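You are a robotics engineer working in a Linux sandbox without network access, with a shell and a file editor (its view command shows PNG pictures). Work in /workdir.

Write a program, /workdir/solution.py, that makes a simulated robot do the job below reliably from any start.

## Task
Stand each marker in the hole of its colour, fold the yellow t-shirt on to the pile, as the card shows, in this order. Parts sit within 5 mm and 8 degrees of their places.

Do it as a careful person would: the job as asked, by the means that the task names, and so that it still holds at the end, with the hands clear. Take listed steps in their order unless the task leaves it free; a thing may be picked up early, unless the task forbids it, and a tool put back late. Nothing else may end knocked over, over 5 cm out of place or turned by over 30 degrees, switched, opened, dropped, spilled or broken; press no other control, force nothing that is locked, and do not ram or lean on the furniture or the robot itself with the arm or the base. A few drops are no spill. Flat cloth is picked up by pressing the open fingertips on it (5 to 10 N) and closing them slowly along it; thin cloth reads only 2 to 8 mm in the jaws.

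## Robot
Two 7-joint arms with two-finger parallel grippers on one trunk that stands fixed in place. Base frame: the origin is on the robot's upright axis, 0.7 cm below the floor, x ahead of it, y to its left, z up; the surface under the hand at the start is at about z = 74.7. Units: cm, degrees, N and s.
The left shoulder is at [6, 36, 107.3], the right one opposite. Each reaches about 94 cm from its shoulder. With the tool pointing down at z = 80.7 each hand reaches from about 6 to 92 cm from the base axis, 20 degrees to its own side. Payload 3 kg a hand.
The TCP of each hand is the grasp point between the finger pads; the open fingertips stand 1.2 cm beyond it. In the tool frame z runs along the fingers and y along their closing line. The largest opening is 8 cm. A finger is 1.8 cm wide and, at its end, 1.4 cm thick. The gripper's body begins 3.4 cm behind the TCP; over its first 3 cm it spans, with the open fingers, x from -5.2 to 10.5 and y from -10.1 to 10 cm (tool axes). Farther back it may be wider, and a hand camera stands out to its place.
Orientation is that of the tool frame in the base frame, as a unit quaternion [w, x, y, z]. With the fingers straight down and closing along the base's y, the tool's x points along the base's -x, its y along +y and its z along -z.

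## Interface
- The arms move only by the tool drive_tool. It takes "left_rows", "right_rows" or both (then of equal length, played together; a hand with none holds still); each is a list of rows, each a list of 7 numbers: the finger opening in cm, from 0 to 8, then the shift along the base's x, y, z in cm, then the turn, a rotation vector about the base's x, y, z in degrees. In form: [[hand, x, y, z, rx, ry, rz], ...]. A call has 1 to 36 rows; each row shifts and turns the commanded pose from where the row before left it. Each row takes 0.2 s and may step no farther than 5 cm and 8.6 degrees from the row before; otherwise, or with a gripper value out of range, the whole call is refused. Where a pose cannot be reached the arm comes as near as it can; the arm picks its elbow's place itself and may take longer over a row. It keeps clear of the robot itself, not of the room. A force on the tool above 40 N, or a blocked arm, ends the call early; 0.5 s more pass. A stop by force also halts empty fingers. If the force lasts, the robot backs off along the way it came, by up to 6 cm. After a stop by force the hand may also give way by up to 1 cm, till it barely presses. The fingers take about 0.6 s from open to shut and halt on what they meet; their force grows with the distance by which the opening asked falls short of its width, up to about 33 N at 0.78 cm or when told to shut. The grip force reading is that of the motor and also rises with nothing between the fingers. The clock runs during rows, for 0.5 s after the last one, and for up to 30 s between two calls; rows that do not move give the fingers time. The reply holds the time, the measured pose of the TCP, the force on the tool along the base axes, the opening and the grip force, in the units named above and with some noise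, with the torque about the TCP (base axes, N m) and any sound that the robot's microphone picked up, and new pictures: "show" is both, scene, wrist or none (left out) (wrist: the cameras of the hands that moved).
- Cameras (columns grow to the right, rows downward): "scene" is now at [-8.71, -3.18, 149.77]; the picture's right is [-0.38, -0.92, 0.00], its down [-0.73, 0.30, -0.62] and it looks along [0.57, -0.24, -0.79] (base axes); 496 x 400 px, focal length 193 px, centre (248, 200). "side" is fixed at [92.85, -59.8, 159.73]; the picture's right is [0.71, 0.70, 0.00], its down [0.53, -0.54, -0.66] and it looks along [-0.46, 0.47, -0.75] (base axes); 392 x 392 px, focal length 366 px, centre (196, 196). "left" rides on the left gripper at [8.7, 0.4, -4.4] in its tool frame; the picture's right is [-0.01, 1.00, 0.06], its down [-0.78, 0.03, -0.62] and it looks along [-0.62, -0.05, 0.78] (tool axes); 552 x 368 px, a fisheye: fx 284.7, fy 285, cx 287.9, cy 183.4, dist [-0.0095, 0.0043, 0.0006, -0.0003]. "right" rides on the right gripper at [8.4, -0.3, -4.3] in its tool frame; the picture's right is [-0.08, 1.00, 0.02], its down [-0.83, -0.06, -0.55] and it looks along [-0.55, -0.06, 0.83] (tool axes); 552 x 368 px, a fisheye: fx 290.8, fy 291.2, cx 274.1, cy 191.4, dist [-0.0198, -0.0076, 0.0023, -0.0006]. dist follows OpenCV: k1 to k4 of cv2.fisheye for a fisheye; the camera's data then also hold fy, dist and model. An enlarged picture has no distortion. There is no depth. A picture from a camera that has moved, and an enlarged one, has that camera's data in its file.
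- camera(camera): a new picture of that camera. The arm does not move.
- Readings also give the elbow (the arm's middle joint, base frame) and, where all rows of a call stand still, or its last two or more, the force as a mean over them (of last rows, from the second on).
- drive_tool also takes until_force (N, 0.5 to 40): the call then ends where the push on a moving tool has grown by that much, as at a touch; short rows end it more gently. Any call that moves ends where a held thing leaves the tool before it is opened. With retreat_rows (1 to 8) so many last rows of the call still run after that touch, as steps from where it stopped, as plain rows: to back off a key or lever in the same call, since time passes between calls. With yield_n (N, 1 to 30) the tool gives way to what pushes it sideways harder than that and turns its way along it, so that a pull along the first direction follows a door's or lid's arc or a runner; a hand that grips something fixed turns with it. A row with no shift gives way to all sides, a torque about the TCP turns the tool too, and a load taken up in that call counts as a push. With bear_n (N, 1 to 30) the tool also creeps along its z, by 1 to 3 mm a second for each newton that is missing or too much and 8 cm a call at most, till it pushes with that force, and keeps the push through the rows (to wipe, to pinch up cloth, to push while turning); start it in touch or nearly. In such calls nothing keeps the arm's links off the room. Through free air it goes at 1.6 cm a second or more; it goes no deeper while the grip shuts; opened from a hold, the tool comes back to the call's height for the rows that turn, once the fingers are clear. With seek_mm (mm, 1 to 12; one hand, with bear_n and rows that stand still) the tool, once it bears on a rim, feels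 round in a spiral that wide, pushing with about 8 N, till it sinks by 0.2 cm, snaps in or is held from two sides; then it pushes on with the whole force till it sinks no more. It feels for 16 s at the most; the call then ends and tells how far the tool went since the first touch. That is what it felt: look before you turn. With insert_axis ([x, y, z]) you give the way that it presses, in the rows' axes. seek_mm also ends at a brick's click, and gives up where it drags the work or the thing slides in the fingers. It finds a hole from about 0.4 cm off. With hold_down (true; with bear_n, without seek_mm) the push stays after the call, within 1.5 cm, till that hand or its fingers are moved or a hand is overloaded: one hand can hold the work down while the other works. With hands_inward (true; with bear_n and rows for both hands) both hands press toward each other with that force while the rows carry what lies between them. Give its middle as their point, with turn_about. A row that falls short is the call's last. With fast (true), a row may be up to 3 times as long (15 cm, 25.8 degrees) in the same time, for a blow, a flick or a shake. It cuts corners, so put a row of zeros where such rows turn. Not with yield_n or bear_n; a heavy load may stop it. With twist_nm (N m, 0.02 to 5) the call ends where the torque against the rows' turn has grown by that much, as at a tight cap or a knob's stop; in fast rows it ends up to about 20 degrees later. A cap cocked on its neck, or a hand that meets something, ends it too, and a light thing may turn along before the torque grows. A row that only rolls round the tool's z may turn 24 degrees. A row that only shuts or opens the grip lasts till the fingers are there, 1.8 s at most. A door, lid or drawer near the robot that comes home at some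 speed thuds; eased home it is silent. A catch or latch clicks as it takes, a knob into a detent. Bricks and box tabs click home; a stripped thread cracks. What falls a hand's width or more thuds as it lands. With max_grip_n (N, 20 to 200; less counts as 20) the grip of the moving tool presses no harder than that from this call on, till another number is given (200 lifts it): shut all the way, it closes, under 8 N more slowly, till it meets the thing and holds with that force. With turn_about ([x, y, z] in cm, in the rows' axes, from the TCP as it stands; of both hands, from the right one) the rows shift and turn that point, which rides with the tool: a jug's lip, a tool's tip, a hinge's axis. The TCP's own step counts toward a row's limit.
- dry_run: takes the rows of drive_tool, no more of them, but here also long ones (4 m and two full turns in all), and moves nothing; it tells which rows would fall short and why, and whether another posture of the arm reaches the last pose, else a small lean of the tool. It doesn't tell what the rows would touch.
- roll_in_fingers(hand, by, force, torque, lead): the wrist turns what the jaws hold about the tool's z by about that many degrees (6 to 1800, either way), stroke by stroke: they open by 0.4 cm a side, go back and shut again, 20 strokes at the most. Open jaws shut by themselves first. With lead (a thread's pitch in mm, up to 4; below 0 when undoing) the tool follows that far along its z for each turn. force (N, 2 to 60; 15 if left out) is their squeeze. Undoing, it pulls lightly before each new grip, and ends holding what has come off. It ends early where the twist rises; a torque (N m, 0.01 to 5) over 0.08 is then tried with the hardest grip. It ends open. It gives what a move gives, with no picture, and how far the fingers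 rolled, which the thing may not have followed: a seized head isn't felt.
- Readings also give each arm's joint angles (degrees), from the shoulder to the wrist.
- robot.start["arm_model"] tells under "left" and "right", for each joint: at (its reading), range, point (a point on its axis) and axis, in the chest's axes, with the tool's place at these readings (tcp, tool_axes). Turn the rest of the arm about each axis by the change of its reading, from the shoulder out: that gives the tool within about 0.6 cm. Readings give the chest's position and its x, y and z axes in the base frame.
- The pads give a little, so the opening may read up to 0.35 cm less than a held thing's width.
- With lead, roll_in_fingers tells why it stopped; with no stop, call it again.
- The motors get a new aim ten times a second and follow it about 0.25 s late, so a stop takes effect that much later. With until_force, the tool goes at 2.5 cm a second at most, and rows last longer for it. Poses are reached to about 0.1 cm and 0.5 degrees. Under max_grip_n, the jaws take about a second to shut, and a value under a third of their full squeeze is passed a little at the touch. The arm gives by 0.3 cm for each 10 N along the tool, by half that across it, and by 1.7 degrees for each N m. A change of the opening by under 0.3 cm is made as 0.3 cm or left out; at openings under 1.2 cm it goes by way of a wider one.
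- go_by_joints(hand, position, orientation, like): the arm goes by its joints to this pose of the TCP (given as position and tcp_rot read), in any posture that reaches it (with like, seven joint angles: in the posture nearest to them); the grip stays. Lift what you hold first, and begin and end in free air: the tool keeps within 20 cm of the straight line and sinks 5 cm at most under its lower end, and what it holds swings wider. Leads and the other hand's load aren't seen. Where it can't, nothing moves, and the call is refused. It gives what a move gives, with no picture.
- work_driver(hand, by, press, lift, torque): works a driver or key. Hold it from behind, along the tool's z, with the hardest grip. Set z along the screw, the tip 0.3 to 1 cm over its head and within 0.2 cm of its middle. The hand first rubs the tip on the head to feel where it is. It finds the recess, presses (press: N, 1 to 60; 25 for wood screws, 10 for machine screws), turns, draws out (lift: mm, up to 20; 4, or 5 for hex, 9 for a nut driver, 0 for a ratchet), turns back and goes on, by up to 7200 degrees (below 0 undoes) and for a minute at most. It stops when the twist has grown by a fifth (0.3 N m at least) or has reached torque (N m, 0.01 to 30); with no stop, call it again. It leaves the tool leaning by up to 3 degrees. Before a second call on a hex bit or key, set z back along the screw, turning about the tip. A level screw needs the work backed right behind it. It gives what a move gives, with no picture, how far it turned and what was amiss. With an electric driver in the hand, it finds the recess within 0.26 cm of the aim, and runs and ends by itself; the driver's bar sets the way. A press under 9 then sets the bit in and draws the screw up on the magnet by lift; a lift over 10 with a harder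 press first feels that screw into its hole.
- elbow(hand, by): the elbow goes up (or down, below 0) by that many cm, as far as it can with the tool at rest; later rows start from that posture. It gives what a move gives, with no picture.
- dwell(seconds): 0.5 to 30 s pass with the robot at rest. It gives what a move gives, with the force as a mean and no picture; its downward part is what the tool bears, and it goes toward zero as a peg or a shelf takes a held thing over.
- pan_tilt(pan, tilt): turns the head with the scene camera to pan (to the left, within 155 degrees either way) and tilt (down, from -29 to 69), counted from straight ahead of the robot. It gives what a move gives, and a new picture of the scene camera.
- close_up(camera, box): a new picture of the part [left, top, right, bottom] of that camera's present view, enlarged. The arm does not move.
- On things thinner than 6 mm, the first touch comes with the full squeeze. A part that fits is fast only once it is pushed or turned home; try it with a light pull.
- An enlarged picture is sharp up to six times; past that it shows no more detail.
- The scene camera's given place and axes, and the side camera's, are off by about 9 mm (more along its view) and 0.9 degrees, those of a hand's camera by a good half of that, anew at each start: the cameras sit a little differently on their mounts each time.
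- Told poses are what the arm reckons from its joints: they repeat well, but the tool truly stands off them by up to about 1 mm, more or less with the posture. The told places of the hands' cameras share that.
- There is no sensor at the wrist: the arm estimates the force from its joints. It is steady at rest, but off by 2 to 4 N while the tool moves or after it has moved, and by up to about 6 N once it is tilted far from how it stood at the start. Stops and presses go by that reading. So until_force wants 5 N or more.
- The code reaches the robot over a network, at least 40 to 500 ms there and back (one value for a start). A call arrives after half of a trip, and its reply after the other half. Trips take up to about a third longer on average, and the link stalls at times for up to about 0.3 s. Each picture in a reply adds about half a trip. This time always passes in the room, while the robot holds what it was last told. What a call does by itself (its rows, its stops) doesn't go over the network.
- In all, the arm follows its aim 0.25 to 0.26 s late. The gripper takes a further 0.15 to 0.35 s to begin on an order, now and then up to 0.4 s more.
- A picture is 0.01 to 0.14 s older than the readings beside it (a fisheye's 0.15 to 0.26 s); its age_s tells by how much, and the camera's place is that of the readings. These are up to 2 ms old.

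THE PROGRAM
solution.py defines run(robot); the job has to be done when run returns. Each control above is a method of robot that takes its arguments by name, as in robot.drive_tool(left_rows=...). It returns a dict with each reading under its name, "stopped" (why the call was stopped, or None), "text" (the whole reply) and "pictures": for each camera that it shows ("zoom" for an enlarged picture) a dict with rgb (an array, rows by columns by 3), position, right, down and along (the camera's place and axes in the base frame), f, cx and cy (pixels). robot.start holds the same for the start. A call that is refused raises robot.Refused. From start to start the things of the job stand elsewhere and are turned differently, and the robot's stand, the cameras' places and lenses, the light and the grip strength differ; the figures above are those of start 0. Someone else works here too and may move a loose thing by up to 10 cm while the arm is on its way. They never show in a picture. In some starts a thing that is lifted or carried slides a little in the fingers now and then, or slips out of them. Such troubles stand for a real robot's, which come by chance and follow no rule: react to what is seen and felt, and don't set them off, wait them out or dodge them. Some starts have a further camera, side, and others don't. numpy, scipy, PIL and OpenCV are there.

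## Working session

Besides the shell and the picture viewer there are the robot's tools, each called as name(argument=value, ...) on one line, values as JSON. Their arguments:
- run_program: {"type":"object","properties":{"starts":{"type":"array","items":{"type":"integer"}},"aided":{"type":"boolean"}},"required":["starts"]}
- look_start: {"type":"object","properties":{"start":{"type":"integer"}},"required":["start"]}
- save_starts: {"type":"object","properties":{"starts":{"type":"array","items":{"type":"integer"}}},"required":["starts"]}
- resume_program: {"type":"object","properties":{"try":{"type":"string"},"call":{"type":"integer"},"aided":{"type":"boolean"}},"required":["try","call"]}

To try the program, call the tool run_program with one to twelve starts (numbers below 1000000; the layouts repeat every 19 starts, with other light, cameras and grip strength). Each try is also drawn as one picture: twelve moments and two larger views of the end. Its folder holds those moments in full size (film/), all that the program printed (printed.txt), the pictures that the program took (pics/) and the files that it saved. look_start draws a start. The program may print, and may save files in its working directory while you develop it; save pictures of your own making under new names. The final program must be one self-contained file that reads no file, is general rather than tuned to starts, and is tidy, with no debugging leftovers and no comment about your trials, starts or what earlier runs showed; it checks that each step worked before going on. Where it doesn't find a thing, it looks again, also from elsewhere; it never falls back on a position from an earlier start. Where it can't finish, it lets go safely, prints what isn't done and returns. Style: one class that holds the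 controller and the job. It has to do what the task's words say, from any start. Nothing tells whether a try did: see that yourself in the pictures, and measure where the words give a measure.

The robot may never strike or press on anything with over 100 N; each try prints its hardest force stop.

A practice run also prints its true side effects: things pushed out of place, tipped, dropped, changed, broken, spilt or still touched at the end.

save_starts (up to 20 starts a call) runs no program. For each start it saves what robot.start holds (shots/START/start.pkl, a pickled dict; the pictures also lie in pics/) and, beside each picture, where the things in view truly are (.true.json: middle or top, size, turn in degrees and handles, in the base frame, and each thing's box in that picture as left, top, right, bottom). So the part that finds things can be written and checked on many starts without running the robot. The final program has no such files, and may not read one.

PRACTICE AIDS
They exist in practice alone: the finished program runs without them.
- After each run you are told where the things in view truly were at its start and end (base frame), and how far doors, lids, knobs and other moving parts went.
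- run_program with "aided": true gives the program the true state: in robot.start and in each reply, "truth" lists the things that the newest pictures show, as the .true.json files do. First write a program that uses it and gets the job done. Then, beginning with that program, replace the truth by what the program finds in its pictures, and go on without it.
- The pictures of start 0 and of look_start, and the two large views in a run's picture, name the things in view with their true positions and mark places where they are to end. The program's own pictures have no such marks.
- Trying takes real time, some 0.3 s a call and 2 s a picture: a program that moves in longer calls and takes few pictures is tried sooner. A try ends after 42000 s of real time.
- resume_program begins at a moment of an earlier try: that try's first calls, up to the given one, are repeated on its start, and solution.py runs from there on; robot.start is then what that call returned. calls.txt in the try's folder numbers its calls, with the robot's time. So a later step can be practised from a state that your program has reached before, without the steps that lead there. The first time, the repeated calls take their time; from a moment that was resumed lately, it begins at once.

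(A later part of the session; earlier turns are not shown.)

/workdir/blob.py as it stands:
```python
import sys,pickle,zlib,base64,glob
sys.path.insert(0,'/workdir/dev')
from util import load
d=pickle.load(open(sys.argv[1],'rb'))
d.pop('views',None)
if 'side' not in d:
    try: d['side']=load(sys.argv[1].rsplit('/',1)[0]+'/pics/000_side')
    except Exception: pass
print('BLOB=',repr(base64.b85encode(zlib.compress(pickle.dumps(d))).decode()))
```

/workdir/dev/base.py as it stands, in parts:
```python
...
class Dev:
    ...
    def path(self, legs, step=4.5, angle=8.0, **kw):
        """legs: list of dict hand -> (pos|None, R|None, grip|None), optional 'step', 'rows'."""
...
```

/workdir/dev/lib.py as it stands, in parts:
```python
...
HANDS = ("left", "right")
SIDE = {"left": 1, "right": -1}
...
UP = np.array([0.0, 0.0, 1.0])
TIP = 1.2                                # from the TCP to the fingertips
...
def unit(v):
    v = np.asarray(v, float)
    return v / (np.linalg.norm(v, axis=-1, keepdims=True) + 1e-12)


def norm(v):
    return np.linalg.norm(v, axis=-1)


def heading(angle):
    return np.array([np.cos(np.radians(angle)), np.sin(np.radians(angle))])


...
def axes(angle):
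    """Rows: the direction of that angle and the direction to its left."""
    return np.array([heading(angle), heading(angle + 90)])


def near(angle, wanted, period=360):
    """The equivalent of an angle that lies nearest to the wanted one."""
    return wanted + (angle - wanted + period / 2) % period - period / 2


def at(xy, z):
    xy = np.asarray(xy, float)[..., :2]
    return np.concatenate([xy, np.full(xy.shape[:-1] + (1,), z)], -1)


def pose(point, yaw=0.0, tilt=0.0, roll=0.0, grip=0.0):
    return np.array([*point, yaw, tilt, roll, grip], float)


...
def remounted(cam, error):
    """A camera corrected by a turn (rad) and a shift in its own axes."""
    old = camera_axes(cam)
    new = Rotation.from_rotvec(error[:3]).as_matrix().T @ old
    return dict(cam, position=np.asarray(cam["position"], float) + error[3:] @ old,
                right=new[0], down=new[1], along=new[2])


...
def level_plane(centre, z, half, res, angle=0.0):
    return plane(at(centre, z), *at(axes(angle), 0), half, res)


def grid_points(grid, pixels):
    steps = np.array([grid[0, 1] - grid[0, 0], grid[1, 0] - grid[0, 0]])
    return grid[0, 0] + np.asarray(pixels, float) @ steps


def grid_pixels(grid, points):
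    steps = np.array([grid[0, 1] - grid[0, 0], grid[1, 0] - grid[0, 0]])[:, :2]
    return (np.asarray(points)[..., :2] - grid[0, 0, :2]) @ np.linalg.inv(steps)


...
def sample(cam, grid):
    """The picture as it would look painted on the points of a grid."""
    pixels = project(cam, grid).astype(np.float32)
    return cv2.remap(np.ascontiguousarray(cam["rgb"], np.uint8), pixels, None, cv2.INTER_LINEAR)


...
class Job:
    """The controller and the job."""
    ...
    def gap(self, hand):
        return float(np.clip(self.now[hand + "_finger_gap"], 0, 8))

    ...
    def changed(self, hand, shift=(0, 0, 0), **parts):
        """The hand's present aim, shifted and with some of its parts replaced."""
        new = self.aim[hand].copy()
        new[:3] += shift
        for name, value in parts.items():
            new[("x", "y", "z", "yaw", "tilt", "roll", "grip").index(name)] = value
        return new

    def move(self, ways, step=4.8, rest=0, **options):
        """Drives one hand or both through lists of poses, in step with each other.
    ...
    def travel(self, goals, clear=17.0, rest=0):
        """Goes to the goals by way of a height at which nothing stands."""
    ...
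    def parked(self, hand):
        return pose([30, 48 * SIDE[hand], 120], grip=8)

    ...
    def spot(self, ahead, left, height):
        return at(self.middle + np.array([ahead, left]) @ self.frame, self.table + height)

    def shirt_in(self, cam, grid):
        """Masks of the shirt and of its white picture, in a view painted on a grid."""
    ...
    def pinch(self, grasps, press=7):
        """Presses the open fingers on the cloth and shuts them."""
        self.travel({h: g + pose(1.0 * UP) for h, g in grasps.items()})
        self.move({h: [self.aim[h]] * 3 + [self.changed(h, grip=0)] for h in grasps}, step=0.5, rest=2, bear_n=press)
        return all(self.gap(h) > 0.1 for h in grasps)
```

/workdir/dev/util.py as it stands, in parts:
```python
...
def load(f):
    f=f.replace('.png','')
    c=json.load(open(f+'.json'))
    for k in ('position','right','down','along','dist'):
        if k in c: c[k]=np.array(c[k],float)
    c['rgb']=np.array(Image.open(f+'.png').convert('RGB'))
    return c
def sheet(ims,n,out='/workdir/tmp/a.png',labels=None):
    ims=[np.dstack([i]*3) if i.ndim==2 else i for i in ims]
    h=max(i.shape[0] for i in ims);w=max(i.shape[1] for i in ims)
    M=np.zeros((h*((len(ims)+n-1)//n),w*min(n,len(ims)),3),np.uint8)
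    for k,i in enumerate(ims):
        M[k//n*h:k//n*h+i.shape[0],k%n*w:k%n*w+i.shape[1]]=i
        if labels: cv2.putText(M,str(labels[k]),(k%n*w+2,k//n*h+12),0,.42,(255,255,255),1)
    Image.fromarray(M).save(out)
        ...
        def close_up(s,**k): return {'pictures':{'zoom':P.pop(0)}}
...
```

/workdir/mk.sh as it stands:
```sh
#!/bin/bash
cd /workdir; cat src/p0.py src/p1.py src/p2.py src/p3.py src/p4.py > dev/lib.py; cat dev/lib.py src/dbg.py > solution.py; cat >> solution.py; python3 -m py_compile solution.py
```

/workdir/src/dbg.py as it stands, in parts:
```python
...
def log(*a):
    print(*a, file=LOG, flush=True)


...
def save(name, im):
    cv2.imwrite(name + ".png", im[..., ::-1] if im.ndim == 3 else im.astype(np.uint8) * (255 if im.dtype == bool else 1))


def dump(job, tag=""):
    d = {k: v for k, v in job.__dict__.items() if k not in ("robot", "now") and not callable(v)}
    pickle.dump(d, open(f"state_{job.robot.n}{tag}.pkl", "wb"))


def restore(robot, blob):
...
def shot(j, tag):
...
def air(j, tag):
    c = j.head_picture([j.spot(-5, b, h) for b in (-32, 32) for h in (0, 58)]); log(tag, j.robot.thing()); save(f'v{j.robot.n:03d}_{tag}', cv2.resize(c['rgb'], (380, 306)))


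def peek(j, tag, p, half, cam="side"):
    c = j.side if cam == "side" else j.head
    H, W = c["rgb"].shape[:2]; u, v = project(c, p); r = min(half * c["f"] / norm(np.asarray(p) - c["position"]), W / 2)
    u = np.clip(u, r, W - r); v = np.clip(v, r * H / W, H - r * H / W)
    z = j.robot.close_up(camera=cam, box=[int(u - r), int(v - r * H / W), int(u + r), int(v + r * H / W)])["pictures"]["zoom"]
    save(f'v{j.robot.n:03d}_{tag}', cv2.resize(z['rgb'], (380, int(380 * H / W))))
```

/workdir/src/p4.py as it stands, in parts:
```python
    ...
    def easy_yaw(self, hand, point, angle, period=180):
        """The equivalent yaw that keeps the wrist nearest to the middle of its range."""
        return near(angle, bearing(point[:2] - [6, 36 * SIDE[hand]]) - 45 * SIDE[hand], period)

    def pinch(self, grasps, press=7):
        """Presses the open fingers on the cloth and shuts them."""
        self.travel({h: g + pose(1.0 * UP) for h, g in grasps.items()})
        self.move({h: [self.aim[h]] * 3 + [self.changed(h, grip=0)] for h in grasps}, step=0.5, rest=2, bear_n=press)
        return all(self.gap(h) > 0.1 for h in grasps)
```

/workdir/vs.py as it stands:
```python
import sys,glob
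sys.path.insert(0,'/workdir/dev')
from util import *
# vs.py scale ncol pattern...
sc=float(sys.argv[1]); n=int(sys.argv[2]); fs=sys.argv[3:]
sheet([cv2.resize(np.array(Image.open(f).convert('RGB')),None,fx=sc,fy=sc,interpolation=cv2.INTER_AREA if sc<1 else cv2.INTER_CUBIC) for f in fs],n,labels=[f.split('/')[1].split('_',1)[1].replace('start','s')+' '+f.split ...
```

View /workdir/runs/010_start17/film.png

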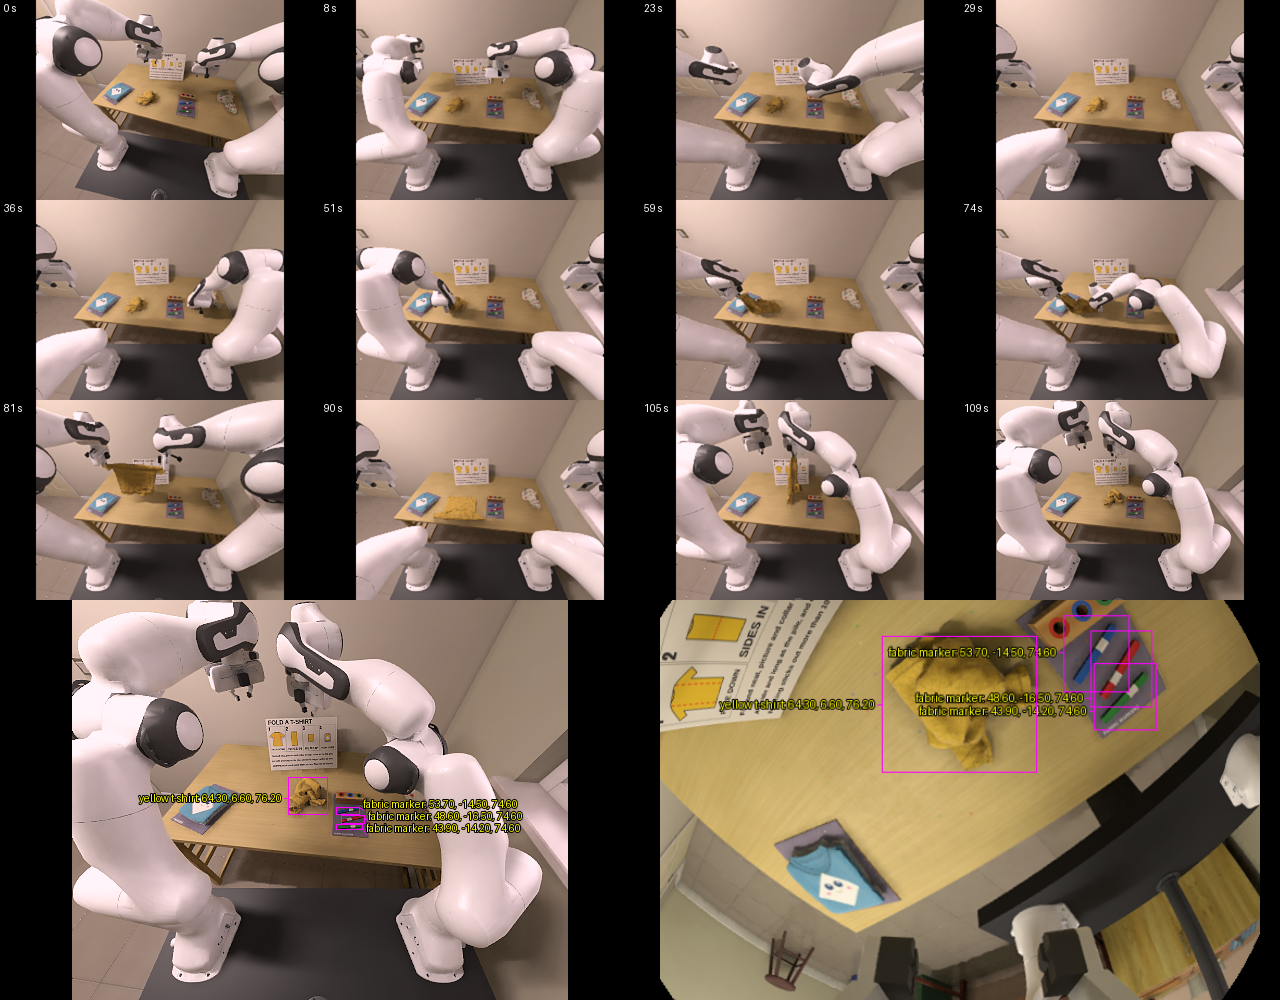

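```bash
cd /workdir && python3 - <<'E'
import pickle
M=pickle.load(open('shots/0/start.pkl','rb'))['arm_model']
print(M['left']['range'],M['right']['range'])
E
cat > src/p1.py <<'E'


# ------------------------------------------------------------------- reach

def shoulder(hand):
    return np.array([6.0, 36.0 * SIDE[hand], 107.3])


def stretch_of(hand, points, fingers=-UP):
    """How far the wrist is from the shoulder when the fingers point that way."""
    arm = np.asarray(points) - 21.0 * fingers - shoulder(hand)
    along = arm @ fingers
    return np.hypot(along, np.sqrt(np.maximum(norm(arm) ** 2 - along ** 2, 0)) - 8.8)


def reaching(hand, point, yaw, tilt=0.0, grip=0.0, span=(26.0, 69.0)):
    """A pose that leans out or in no more than the arm needs to reach the point."""
    hinge = unit(np.cross(point - shoulder(hand), UP))
    for lean in sorted(range(-30, 62, 2), key=abs):
        turn = (Rotation.from_rotvec(lean * hinge, degrees=True)
                * Rotation.from_euler("ZY", [yaw, tilt], degrees=True))
        if span[0] < stretch_of(hand, point, turn.apply(-UP)) < span[1]:
            angles = turn.as_euler("ZYX", degrees=True)
            return pose(point, near(angles[0], yaw), *angles[1:], grip)
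    return pose(point, yaw, tilt, 0, grip)
E
(python3 blob.py runs/009_start17/state_41.pkl; cat <<'E'
def run(robot):
    j=restore(robot,BLOB)
    H={'right':np.array([65.1,4.9]),'left':np.array([66.1,34.2])}
    G={}
    for h in HANDS:
        p=H[h]+[-3.2,-2*SIDE[h]]
        G[h]=pose(at(p,j.table+TIP+.3),-90*SIDE[h],grip=4)
    j.pinch(G)
    for h in HANDS:
        c=j.robot.close_up(camera=h,box=[170,130,400,300])['pictures']['zoom']; save(f'v{j.robot.n:03d}_{h}',cv2.resize(c['rgb'],(380,280)))
    if min(j.gap(h) for h in HANDS)<.1: return
    D=norm(G['left'][:2]-G['right'][:2])
    def both(a,z,d): return {h:reaching(h,j.spot(a,SIDE[h]*d/2,z),G[h][3]+j.table_angle) for h in HANDS}
    def way(*L): return {h:[l[h] for l in L] for h in HANDS}
    j.move(way(both(4,12,D),both(6,46,D),both(21,46,D+.5)),rest=2)
    air(j,'hang'); peek(j,'hang',j.spot(19,0,22),30)
    j.move(way(both(20,41,D),both(13,36,D),both(-17,6,D),both(-21,2.2,D)),step=3.5)
    peek(j,'laid',j.spot(-5,0,0),28)
    j.move({k:[j.changed(k,grip=4)]*3+[j.changed(k,18*UP,grip=4),j.parked(k)] for k in HANDS})
    shot(j,'end'); dump(j)
E
) | ./mk.sh
```

```text
[[-164.0, 164.0], [-99.0, 99.0], [-164.0, 164.0], [6.0, 174.0], [-164.0, 164.0], [-33.0, 179.0], [-209.0, 119.0]] [[-164.0, 164.0], [-99.0, 99.0], [-164.0, 164.0], [6.0, 174.0], [-164.0, 164.0], [-33.0, 179.0], [-209.0, 119.0]]
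```

resume_program(try="runs/009_start17", call=41, aided=true)

```text
start 17: the program ran to its end; ended at 122 s after 11 calls; force stops 0; side effects: none; picture: runs/011_start17/film.png
truly, at the start (base frame, cm): fabric marker middle [48.6, -16.5, 74.6], turned -164.0 degrees; fabric marker middle [53.7, -14.5, 74.6], turned 14.0 degrees; fabric marker middle [43.9, -14.2, 74.6], turned 5.0 degrees; yellow t-shirt middle [53.7, 24.0, 76.4], its own corners (two of the hem, then the upper outer ends) [[61.6, 23.6, 73.4], [54.4, 23.5, 73.4], [49.9, 34.3, 73.4], [58.3, 15.7, 73.4]], the middle of its top edge [45.6, 27.1, 73.8], 20% lying open; marker stand middle [61.5, -16.3, 76.0], turned -95.0 degrees; marker board middle [52.4, -15.6, 73.6], turned -95.0 degrees; tea towel middle [64.3, -58.1, 75.0], its own corners [[52.2, -61.0, 73.4], [61.5, -57.1, 73.4], [71.3, -65.1, 73.4], [62.7, -47.5, 73.4]], 24% lying open
truly, at the end (base frame, cm): fabric marker middle [48.6, -16.5, 74.6], turned -164.0 degrees; fabric marker middle [53.7, -14.5, 74.6], turned 14.0 degrees; fabric marker middle [43.9, -14.2, 74.6], turned 5.0 degrees; yellow t-shirt middle [54.9, 17.7, 74.0], its own corners (two of the hem, then the upper outer ends) [[39.0, 5.9, 75.0], [43.0, 35.0, 74.6], [65.6, 37.3, 73.4], [57.9, -2.3, 73.4]], the middle of its top edge [73.8, 15.2, 74.0], 81% lying open
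```

```bash
cd /workdir; cut -c1-330 runs/011_start17/log.txt; python3 vs.py 1.3 3 runs/011_start17/v*.png
```

```text
#1 t=96.2 real=12 drive_tool travel<pinch<run l[62.88, 32.27, 75.81] F[-1.5, 0.6, 0.6] gap3.94 q[3, 36, 0, 121, -1, 24, -86] r[61.82, 6.87, 75.77] F[1.1, 0.5, 0.9] gap3.97 q[32, 53, 7, 86, -8, 41, -48] 
#2 t=106.1 real=97 drive_tool pinch<run<<module> l[62.98, 32.24, 74.76] F[0.0, -0.9, 7.6] gap0.53 q[3, 37, 0, 120, -1, 23, -86] r[61.96, 6.95, 74.91] F[1.7, 0.3, 7.1] gap0.53 q[32, 54, 7, 85, -9, 41, -48] 
#3 t=106.1 real=99 close_up run<<module><_run_code 
#4 t=106.1 real=102 close_up run<<module><_run_code 
#5 t=110.8 real=137 drive_tool run<<module><_run_code l[80.44, 29.05, 119.12] F[-1.4, -0.4, 2.7] gap0.5 q[2, 29, 5, 64, -3, 74, -90] r[77.49, 3.3, 119.01] F[-1.2, 1.5, 0.5] gap0.47 q[24, 34, 8, 62, -6, 54, -52] 
#6 t=110.8 real=138 close_up head_picture<air<run 
hang {'name': 'yellow t-shirt', 'centre': [77.4, 16.1, 99.5], 'corners': [[74.8, 38.2, 90.1], [71.1, -2.1, 91.0], [74.7, -2.8, 89.9], [77.3, 38.3, 90.3]], 'top_z': 119.0, 'own_corners': [[80.1, 2.0, 116.4], [82.7, 30.8, 116.0], [75.2, 37.7, 88.8], [72.4, -2.0, 89.7]], 'lies_open': 0.2, 'neck': [78.5, 15.7, 79.7]}
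#7 t=110.8 real=140 close_up peek<run<<module> 
#8 t=116.0 real=177 drive_tool run<<module><_run_code l[38.79, 33.54, 75.35] F[0.6, 0.1, 2.1] gap0.5 q[4, 18, -1, 164, -8, -2, -86] r[35.86, 8.23, 75.28] F[2.1, -1.1, 2.4] gap0.53 q[47, 33, 8, 128, -13, 20, -18] 
#9 t=116.0 real=180 close_up peek<run<<module> 
#10 t=121.6 real=202 drive_tool run<<module><_run_code l[29.91, 47.94, 119.75] F[-2.1, -0.6, -0.3] gap7.75 q[-33, -54, 4, 144, 4, 90, -31] r[29.87, -48.17, 119.63] F[1.4, 0.9, 0.1] gap7.75 q[1, -57, -17, 144, -14, 92, -9] 
#11 t=121.6 real=202 close_up head_picture<look_at_shirt<shot 
end {'name': 'yellow t-shirt', 'centre': [54.9, 17.7, 74.0], 'corners': [[35.6, 5.9, 75.2], [59.3, -4.1, 75.0], [66.4, 38.8, 74.3], [39.7, 36.0, 74.4]], 'top_z': 76.2, 'own_corners': [[39.0, 5.9, 75.0], [43.0, 35.0, 74.6], [65.6, 37.3, 73.4], [57.9, -2.3, 73.4]], 'lies_open': 0.81, 'neck': [73.8, 15.2, 74.0]}
```

View /workdir/tmp/a.png

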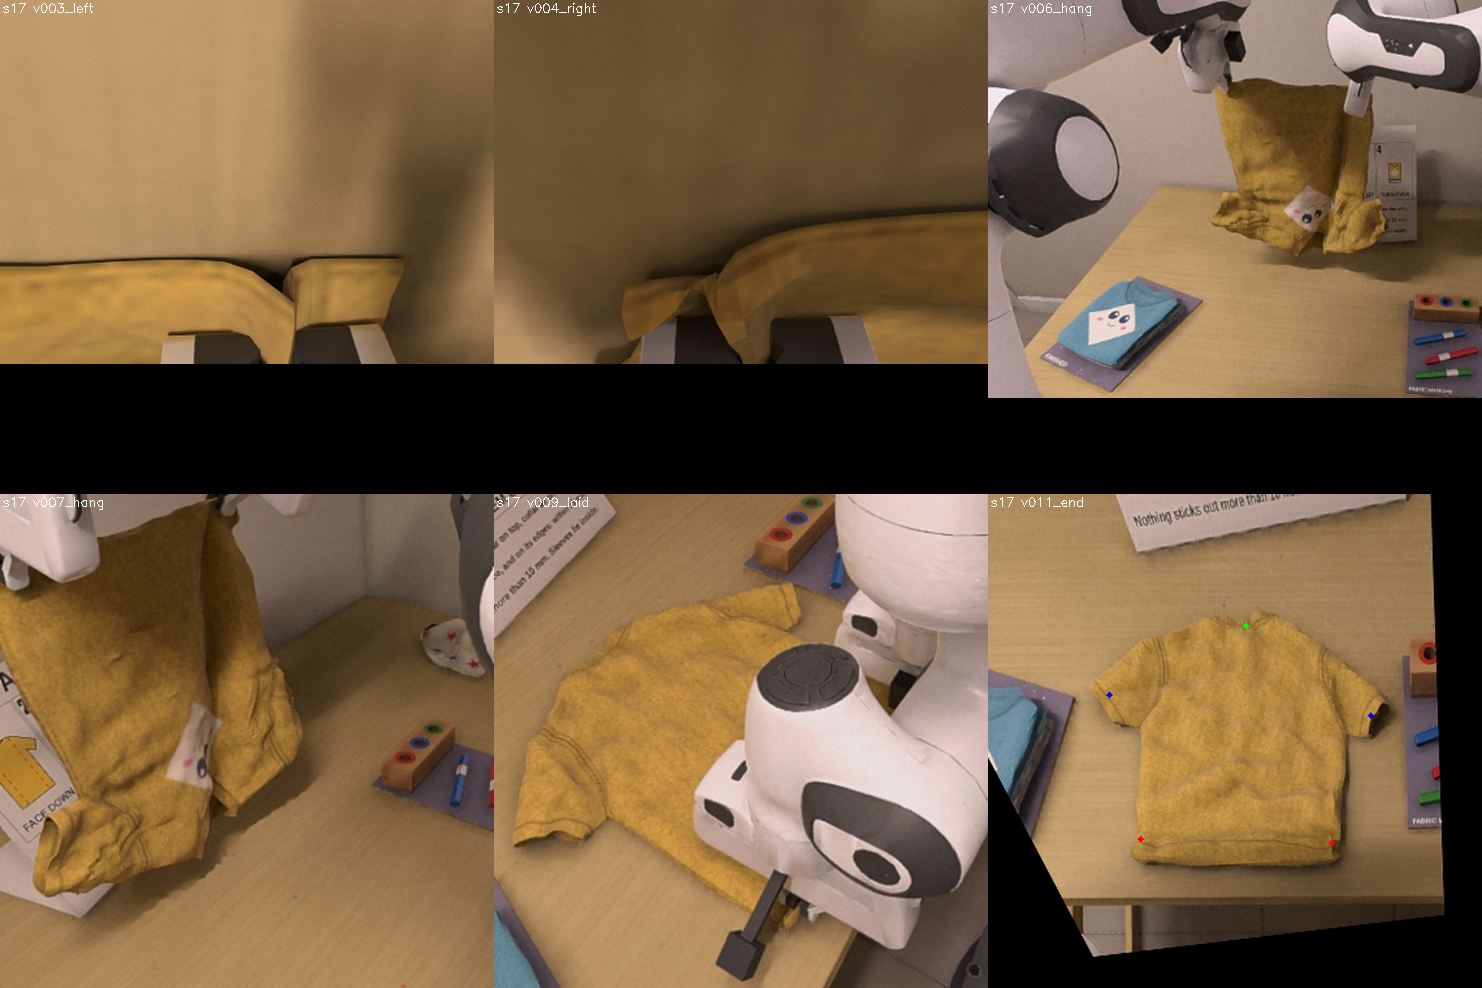

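```bash
cd /workdir && ls shots/0 shots/0/pics; cat shots/0/pics/*scene.true.json | head -c 2500; cat dev/t1.py; ls runs/*/state_*
```

```text
shots/0:
pics
start.pkl

shots/0/pics:
000_left.json
000_left.png
000_left.true.json
000_right.json
000_right.png
000_right.true.json
000_scene.json
000_scene.png
000_scene.true.json
000_side.json
000_side.png
000_side.true.json
{"time_s": 0.0, "things": [{"name": "fabric marker", "centre": [45.6, -42.6, 76.0], "size": [1.6, 1.4, 11.8], "yaw": 12.0, "tilt": 90, "foot_top_z": [74.9, 77.1], "box": [270, 181, 290, 193]}, {"name": "fabric marker", "centre": [52.1, -41.7, 76.0], "size": [1.6, 1.4, 11.8], "yaw": 11.0, "tilt": 90, "foot_top_z": [74.9, 77.1], "box": [263, 173, 282, 184]}, {"name": "fabric marker", "centre": [40.9, -42.6, 76.0], "size": [1.6, 1.4, 11.8], "yaw": -3.0, "tilt": 90, "foot_top_z": [74.9, 77.1], "box": [273, 189, 296, 197]}, {"name": "yellow t-shirt", "centre": [49.7, -5.0, 77.5], "corners": [[37.4, -6.5, 75.0], [56.0, -13.8, 75.6], [61.2, -1.8, 75.0], [39.3, 3.5, 76.0]], "top_z": 83.9, "own_corners": [[56.0, -6.2, 75.8], [54.6, 0.5, 74.8], [40.3, 3.1, 75.0], [59.5, -2.9, 74.8]], "lies_open": 0.21, "neck": [50.0, -6.4, 74.9], "box": [185, 184, 221, 228]}, {"name": "folding card", "centre": [87.5, -1.7, 87.9], "size": [42.0, 19.3, 26.5], "yaw": -84.0, "tilt": 0, "foot_top_z": [74.7, 101.2], "box": [121, 100, 223, 181]}, {"name": "marker board", "centre": [50.4, -41.3, 75.0], "size": [18.5, 24.1, 0.6], "yaw": -82.0, "tilt": 0, "foot_top_z": [74.7, 75.3], "box": [247, 167, 302, 206]}, {"name": "marker stand", "centre": [58.6, -40.1, 77.4], "size": [14.4, 5.2, 4.2], "yaw": -82.0, "tilt": 0, "foot_top_z": [75.3, 79.5], "box": [251, 159, 279, 180]}]}from util import *; from lib import *; import lib,time
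np.set_printoptions(precision=2,suppress=True,linewidth=200)
ims=[]
for r in sorted(glob.glob('../runs/'+sys.argv[1]+'*')):
    out=[]
    o=lib.triangulate
    def t(*a):
        x=o(*a); out.append(x); return x
    lib.triangulate=t; t0=time.time()
    j=offline(r); lib.triangulate=o
    print(r,round(time.time()-t0,1),j.table,j.table_angle,j.table_edge)
    for p,m in out[-2:]:
        e=norm(m).max(0); print(len(p),'miss mrad',np.percentile(e,[25,50,75])*1000,'z',np.percentile(p[e<.004,2],[5,10,25,50,75,90]))
    j.find_holes(); print(j.holes)
    im=j.map_image.copy(); im[j.bare,1]=255; im[j.board>0,0]=255; im[j.room<0]//=2; ims.append(im)
sheet(ims,4)
runs/007_start16/state_25.pkl
runs/007_start3/state_25.pkl
runs/008_start11/state_25.pkl
runs/008_start16/state_25.pkl
runs/008_start3/state_25.pkl
runs/008_start4/state_25.pkl
runs/009_start0/state_26.pkl
runs/009_start0/state_41.pkl
runs/009_start12/state_26.pkl
runs/009_start12/state_41.pkl
runs/009_start17/state_26.pkl
runs/009_start17/state_41.pkl
runs/009_start3/state_26.pkl
runs/009_start3/state_41.pkl
runs/009_start6/state_26.pkl
runs/009_start6/state_41.pkl
runs/009_start9/state_26.pkl
runs/009_start9/state_41.pkl
runs/010_start17/state_9.pkl
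runs/011_start17/state_11.pkl
```

```bash
cd /workdir/dev && cat > t2.py <<'E'
from util import *; from lib import *
import pickle
ims=[]
for s in range(19):
    c=load(f'../shots/{s}/pics/000_scene'); T=[t for f in glob.glob(f'../shots/{s}/pics/*.true.json') for t in json.load(open(f))['things']]
    z=[t['foot_top_z'][0] for t in T if t['name'] in('marker board','folding card')]; z=z[0] if z else 74
    g=level_plane((58,4),z,(42,62),.35); im=sample(c,g)
    px=lambda p: np.round(grid_pixels(g,np.array(p))).astype(np.int32)
    for t in T:
        if 'size' in t and t['name']!='fabric marker':
            P=np.array(t['centre'][:2])+np.array([[1,1],[1,-1],[-1,-1],[-1,1]])*t['size'][:2]/2@axes(t['yaw']); cv2.polylines(im,[px(P)],True,(255,0,0),1)
    for h,col in (('left',(0,255,0)),('right',(0,255,255))):
        for r in (31,79): cv2.circle(im,tuple(px(shoulder(h)).tolist()),int(r/.35),col,1)
    ims.append(im)
sheet(ims,5,labels=list(range(19)))
d=pickle.load(open('../runs/011_start17/state_11.pkl','rb'))
f=sorted(glob.glob('../runs/011_start17/pics/*.png'))[-1]; c=remounted(load(f),d['mount']['scene'])
g=level_plane((56,17.8),d['table']+.6,(25,27),.05,-8); im=sample(c,g)
for k in range(-25,26,5):
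    cv2.line(im,(int((27+k)*20),0),(int((27+k)*20),1000),(0,0,255),1); cv2.line(im,(0,int((25+k)*20)),(1080,int((25+k)*20)),(0,0,255),1)
Image.fromarray(im).save('../tmp/b.png')
E
python3 t2.py
```

```text
(no output)
```

View /workdir/tmp/a.png

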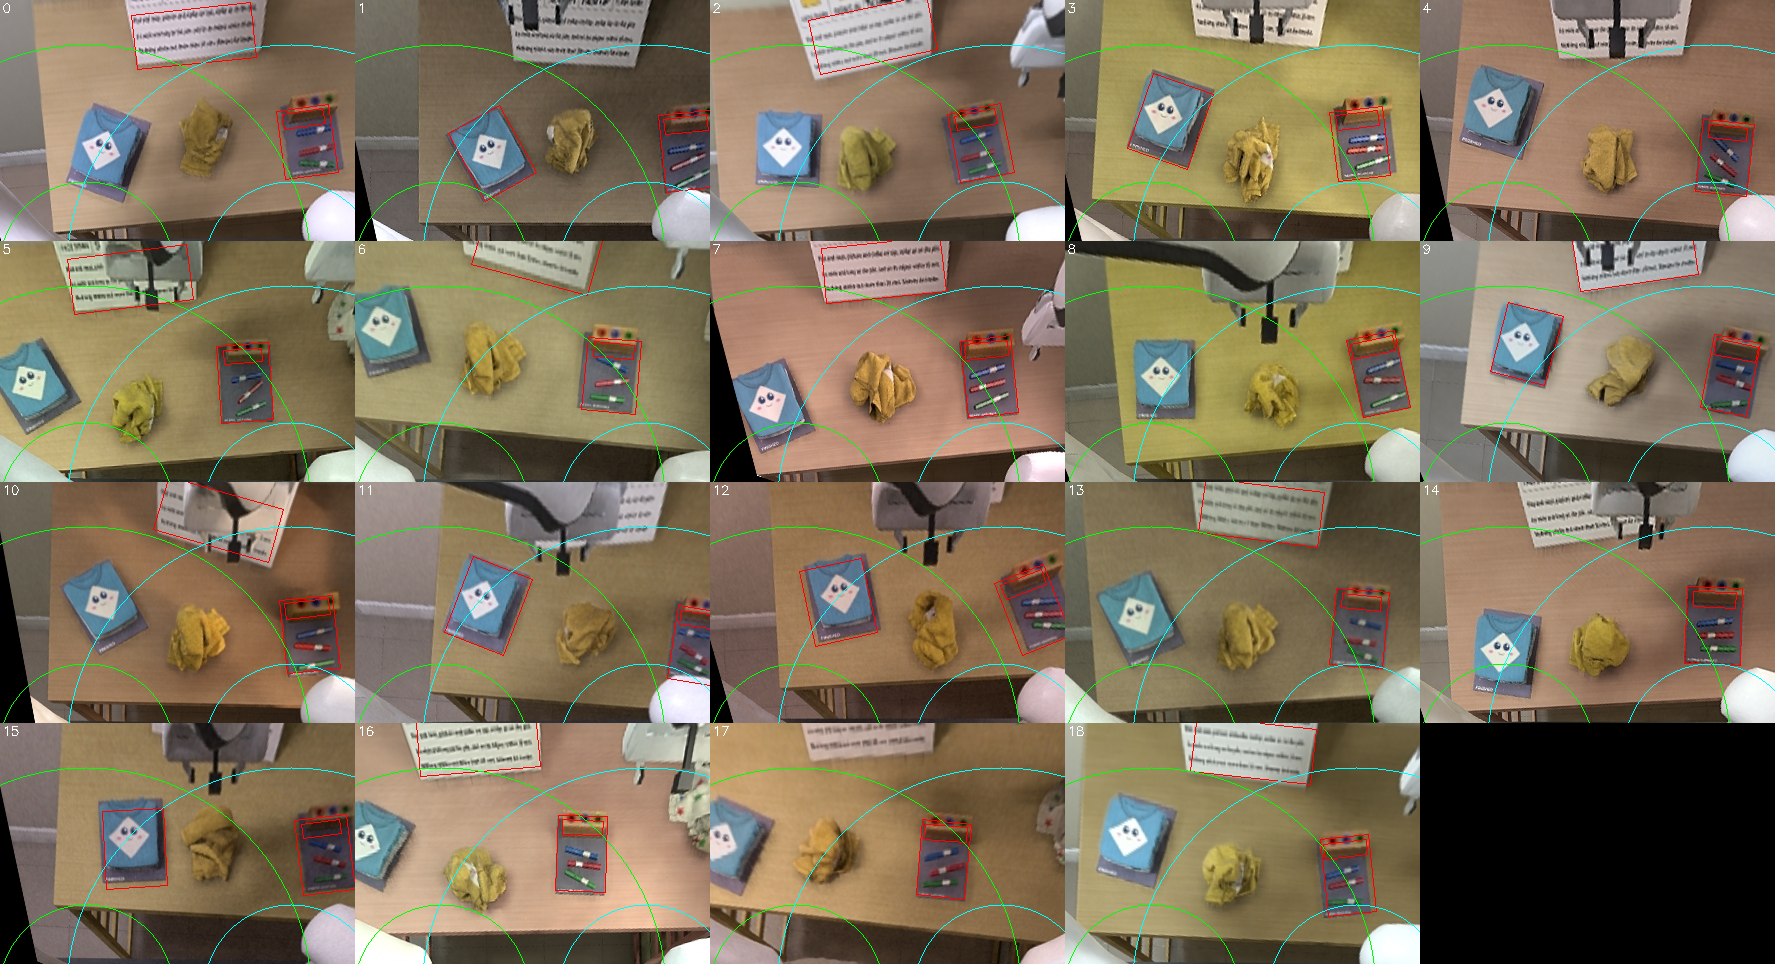

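View /workdir/tmp/b.png

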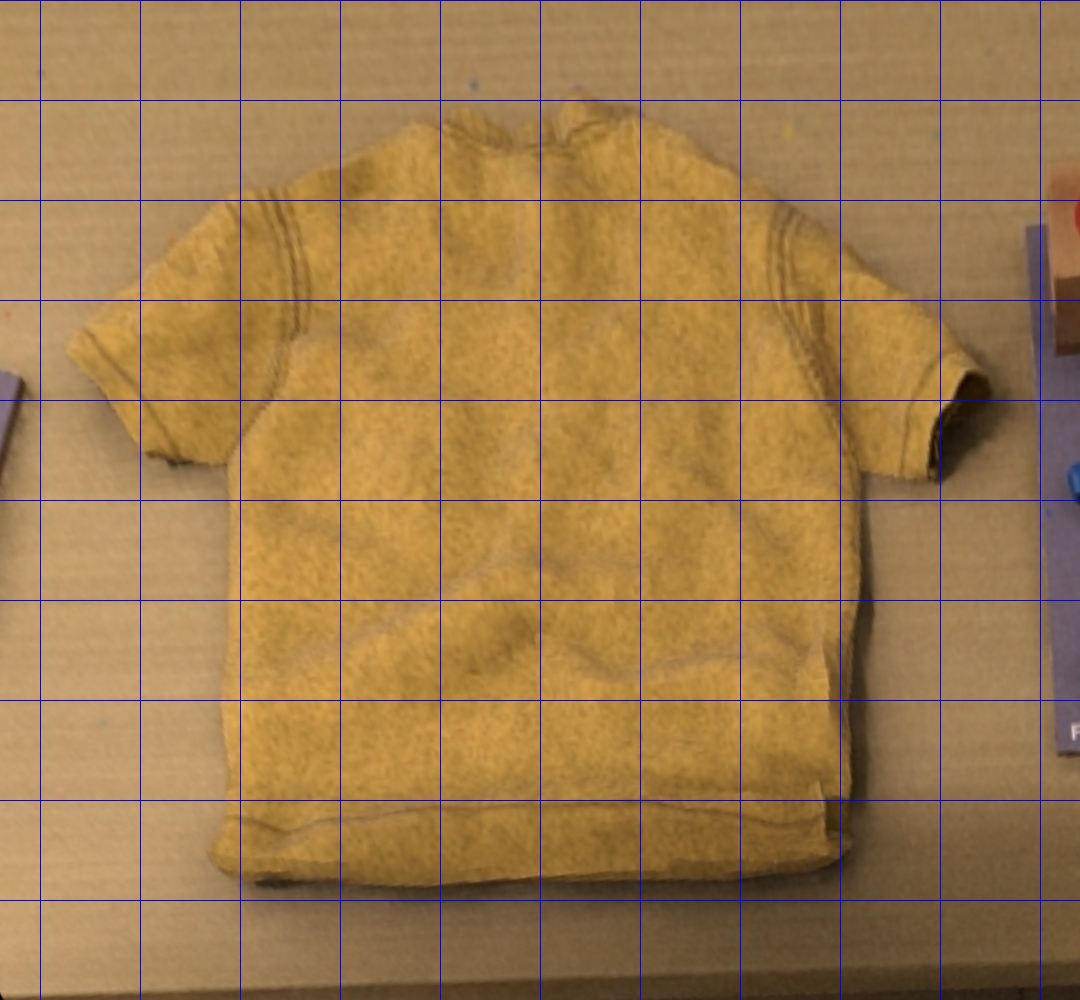

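```bash
cd /workdir && cat >> src/p1.py <<'E'


# ------------------------------------------------------- the shirt's shape

# Half of the flat shirt, as (toward the collar, to the left) from its middle.
HEM, ARMPIT, CUFF_LOW, CUFF_TOP, SHOULDER, NECK = HALF_SHIRT = np.array([
    [-21.2, 15.2], [3.7, 15.4], [3.9, 19.7], [9.2, 23.4], [17.2, 13.2], [21.0, 5.0]])
SHIRT = np.vstack([HALF_SHIRT, HALF_SHIRT[::-1] * [1, -1]])


def placed(lay, points):
    """Where points of the flat shirt lie.

    A lay is (x, y, angle, scale, way, limit): what is farther than limit from
    the shirt's middle in the direction way is folded back.
    """
    way = heading(lay[4])
    points = points - 2 * np.maximum(points @ way - lay[5], 0)[..., None] * way
    return lay[:2] + lay[3] * points @ axes(lay[2])


def flaps(lay):
    """The outlines of the parts on either side of a lay's fold."""
    beyond = SHIRT @ heading(lay[4]) - lay[5]
    parts = [], []
    for i in range(len(SHIRT)):
        if (beyond[i - 1] > 0) != (beyond[i] > 0):
            cut = SHIRT[i] + (SHIRT[i - 1] - SHIRT[i]) * beyond[i] / (beyond[i] - beyond[i - 1])
            for part in parts:
                part.append(cut)
        parts[int(beyond[i] > 0)].append(SHIRT[i])
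    return [placed(lay, np.array(part)) for part in parts if part]


def painted(outlines, centre, res):
    image = np.zeros((int(72 / res),) * 2, np.uint8)
    for outline in outlines:
        corners = np.round((outline - centre + 36) / res * 16).astype(np.int32)
        cv2.fillPoly(image, [corners], 1, shift=4)
    return image


def centroid(image, res):
    return np.argwhere(image).mean(0)[::-1] * res - 36


def outline_of(grid, mask):
    contours, _ = cv2.findContours(mask.astype(np.uint8), cv2.RETR_EXTERNAL, cv2.CHAIN_APPROX_NONE)
    return grid_points(grid, max(contours, key=cv2.contourArea)[:, 0])[:, :2]


def fit_lay(outline, folded):
    """The lay that best fills an outline, and the share by which they agree."""
    centre = centroid(painted([outline], outline.mean(0), 0.5), 0.5) + outline.mean(0)
    folds = [(way, limit) for way in range(0, 360, 6) for limit in np.arange(0, 19, 1.5)]
    lays = [np.array([0, 0, 0, 1, *fold], float) for fold in (folds if folded else [(0, 99)])]
    for lay in lays:
        lay[:2] = -centroid(painted(flaps(lay), 0, 1.0), 1.0)
    angles = np.arange(0, 360, 5)
    shapes = np.array([painted(flaps(lay), 0, 1.0).ravel() for lay in lays], np.float32)
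    views = np.array([painted([(outline - centre) @ axes(a).T], 0, 1.0).ravel() for a in angles], np.float32)
    common = shapes @ views.T
    share = common / (shapes.sum(1)[:, None] + views.sum(1) - common)
    seen = painted([outline], centre, 0.25)

    def misfit(lay):
        shape = painted(flaps(lay), centre, 0.25)
        return cv2.countNonZero(shape ^ seen) / cv2.countNonZero(shape | seen) + 3 * (lay[3] - 1) ** 2

    fits = []
    for _ in range(4 if folded else 2):
        i, k = np.unravel_index(share.argmax(), share.shape)
        share[:, np.abs(near(angles - angles[k], 0)) < 20] = 0
        lay = np.array([*(centre + lays[i][:2] @ axes(angles[k])), angles[k], *lays[i][3:]])
        for size in (1.0, 0.5):
            simplex = lay + size * np.vstack([np.zeros(6), np.diag([1, 1, 3, 0.03, 4, 1])])
            lay = optimize.minimize(misfit, lay, method="Nelder-Mead",
                                    options={"initial_simplex": simplex, "maxfev": 160}).x
        fits.append((lay, 1 - misfit(lay)))
    return max(fits, key=lambda fit: fit[1])
E
echo "" | ./mk.sh; cd dev; cat >> util.py <<'E'
def job_of(run):
    import lib,pickle
    j=lib.Job.__new__(lib.Job); j.__dict__.update(pickle.load(open(sorted(glob.glob(run+'/state_*.pkl'),key=os.path.getmtime)[0],'rb'))); return j
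def draw_lay(im,g,lay,col):
    import lib
    for f in lib.flaps(lay): cv2.polylines(im,[np.round(lib.grid_pixels(g,f)).astype(np.int32)],True,col,1)
E
cat > t3.py <<'E'
from util import *; from lib import *; import time
ims=[];L=[]
for r in sorted(glob.glob('../runs/009*'))+['../runs/011_start17']:
    if not glob.glob(r+'/state*'): continue
    j=job_of(r); c=remounted(load(sorted(glob.glob(r+'/pics/*.png'))[-1]),j.mount['scene'])
    g=level_plane(j.middle,j.table+.4,(36,38),.2,j.table_angle); im,m,w=j.shirt_in(c,g)
    o=outline_of(g,m); t=time.time(); a,sa=fit_lay(o,False); b,sb=fit_lay(o,True); print(r,a.round(2),round(sa,3),b.round(2),round(sb,3),time.time()-t)
    draw_lay(im,g,a,(0,0,255)); draw_lay(im,g,b,(255,0,0)); ims.append(im); L.append(r[-7:])
sheet(ims,4,labels=L)
E
python3 t3.py
```

```text
../runs/009_start0 [ 38.18  -6.17 153.19   0.92   2.05 101.34] 0.61 [ 41.67   0.66  66.88   1.01 332.54   7.79] 0.752 0.3604412078857422
../runs/009_start12 [ 81.61 -26.26 261.81   0.86   4.98  99.39] 0.324 [ 85.72 -20.71 220.61   0.85 190.27   1.5 ] 0.594 0.3361179828643799
../runs/009_start17 [ 50.96  19.37 262.8    0.93  -0.42  99.98] 0.744 [ 44.9   19.35 179.57   1.02  -1.8    7.19] 0.949 0.3173344135284424
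../runs/009_start3 [ 39.87  -2.56 178.8    0.84   4.98 100.08] 0.566 [ 30.53  -3.63 195.09   0.9  347.47   4.69] 0.76 0.32585978507995605
../runs/009_start6 [ 54.01  23.31  91.95   0.88  -0.2  101.15] 0.664 [ 48.32  20.38  26.21   0.95 142.64   6.19] 0.906 0.33034324645996094
../runs/009_start9 [49.93 -5.36 94.28  0.9   4.05 99.43] 0.733 [ 43.42  -7.15 176.79   0.99   2.79   6.12] 0.944 0.34168314933776855
../runs/011_start17 [ 55.53  18.49 351.26   0.96   3.86 100.85] 0.89 [ 54.05  18.12 350.6    1.   182.66  16.93] 0.963 0.3302648067474365
```

View /workdir/tmp/a.png

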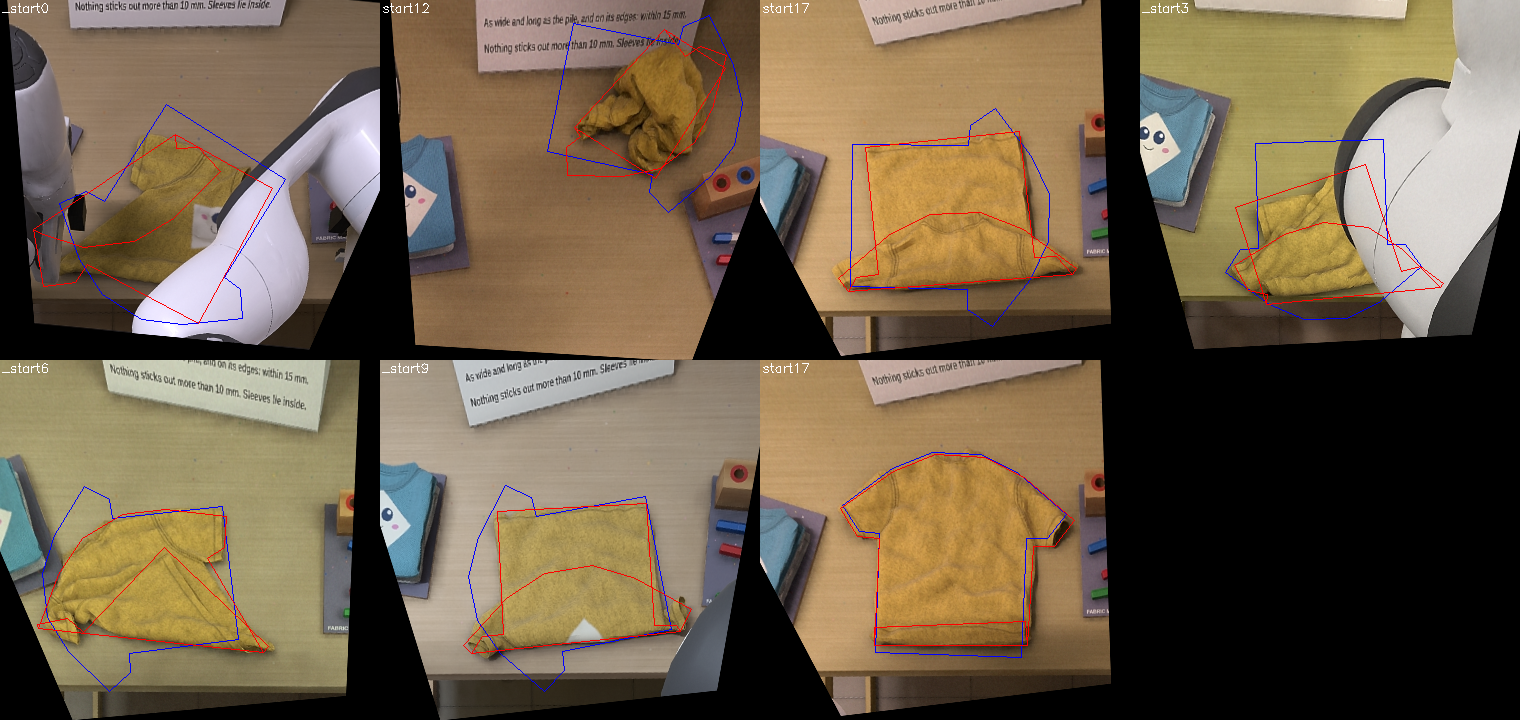

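```bash
cd /workdir && python3 - <<'E'
import re
s=open('src/p4.py').read()
i=s.index('    def pinch(')
s=s[:i]+'''    def pinch(self, grasps, press=7):
        """Presses the open fingers on the cloth and shuts them."""
        self.travel({h: g + pose(0.6 * UP) for h, g in grasps.items()})
        self.move({h: [self.aim[h]] * 3 + [self.changed(h, 0.02 * UP, grip=0)] for h in grasps},
                  step=0.5, rest=4, bear_n=press)
        return all(self.gap(h) > 0.1 for h in grasps)
'''
open('src/p4.py','w').write(s)
E
(python3 blob.py runs/009_start17/state_41.pkl; cat <<'E'
def run(robot):
    j=restore(robot,BLOB)
    H={'right':np.array([65.1,4.9]),'left':np.array([66.1,34.2])}
    G={}
    for h in HANDS:
        p=H[h]+[-1.0,-2.6*SIDE[h]]
        G[h]=pose(at(p,j.table+TIP+.3),0,grip=3.2)
    j.pinch(G)
    if min(j.gap(h) for h in HANDS)<.1: return
    D=norm(G['left'][:2]-G['right'][:2])
    def both(a,z,d): return {h:reaching(h,j.spot(a,SIDE[h]*d/2,z),G[h][3]+j.table_angle) for h in HANDS}
    def way(*L): return {h:[l[h] for l in L] for h in HANDS}
    j.move(way(both(4,12,D),both(6,46,D),both(21,46,D)),rest=2)
    air(j,'hang')
    j.move(way(both(20,41,D),both(13,36,D),both(-17,6,D),both(-21,2.2,D)),step=3.5)
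    j.move({k:[j.changed(k,grip=4)]*3+[j.changed(k,18*UP,grip=4),j.parked(k)] for k in HANDS})
    g,m,t=shot(j,'flat'); dump(j)
    lay,s=fit_lay(outline_of(g,m),True); log(lay,s); lay[5]=99
    W=9.25
    def fold(h,p,closing,tilt,z=2.6):
        p=np.array(p,float); sd=np.sign(p[1]); d=abs(p[1])-W; q=np.array([p[0],sd*(W-d+.8)])
        a,b=placed(lay,p),placed(lay,q)
        yaw=j.easy_yaw(h,a,lay[2]+closing-90)
        if not j.pinch({h:pose(at(a,j.table+TIP+.3),yaw,grip=3.2)}): log('miss')
        tl=tilt*np.sign(heading(yaw)@(b-a))
        top=max(.62*d+TIP+.5,z+.7)
        j.move({h:[pose(at(a+f*(b-a),j.table+zz),yaw,tl*f) for f,zz in((.05,2.7),(.35,top),(.65,top),(1,z))]},step=2)
        peek(j,'held',at((a+b)/2,j.table+2),20)
        j.move({h:[j.changed(h,grip=3.5)]*3+[j.changed(h,18*UP,grip=3.5),j.parked(h)]})
        shot(j,'fold')
    fold('left',(7,20.7),35,25)
    fold('left',(-18.4,14.3),0,25)
    fold('right',(-18.4,-14.3),0,0)
    fold('right',(8,-20.3),0,25,3.2)
    dump(j)
E
) | ./mk.sh
```

```text
(no output)
```

resume_program(try="runs/009_start17", call=41, aided=true)

```text
start 17: the program ran to its end; ended at 200 s after 31 calls; force stops 0; side effects: none; picture: runs/012_start17/film.png
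truly, at the start (base frame, cm): fabric marker middle [48.6, -16.5, 74.6], turned -164.0 degrees; fabric marker middle [53.7, -14.5, 74.6], turned 14.0 degrees; fabric marker middle [43.9, -14.2, 74.6], turned 5.0 degrees; yellow t-shirt middle [53.7, 24.0, 76.4], its own corners (two of the hem, then the upper outer ends) [[61.6, 23.6, 73.4], [54.4, 23.5, 73.4], [49.9, 34.3, 73.4], [58.3, 15.7, 73.4]], the middle of its top edge [45.6, 27.1, 73.8], 20% lying open; marker stand middle [61.5, -16.3, 76.0], turned -95.0 degrees; marker board middle [52.4, -15.6, 73.6], turned -95.0 degrees; tea towel middle [64.3, -58.1, 75.0], its own corners [[52.2, -61.0, 73.4], [61.5, -57.1, 73.4], [71.3, -65.1, 73.4], [62.7, -47.5, 73.4]], 24% lying open
truly, at the end (base frame, cm): fabric marker middle [48.6, -16.5, 74.6], turned -164.0 degrees; fabric marker middle [53.7, -14.5, 74.6], turned 14.0 degrees; fabric marker middle [43.9, -14.2, 74.6], turned 5.0 degrees; yellow t-shirt middle [56.0, 17.9, 74.5], its own corners (two of the hem, then the upper outer ends) [[36.3, 18.7, 76.4], [39.8, 25.9, 74.3], [63.9, 21.2, 75.0], [63.6, 12.3, 78.8]], the middle of its top edge [75.8, 16.0, 73.6], 53% lying open; marker stand middle [61.5, -16.3, 76.0], turned -95.0 degrees; folding card middle [97.9, 10.2, 86.5], turned -85.0 degrees; marker board middle [52.4, -15.6, 73.6], turned -95.0 degrees
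```

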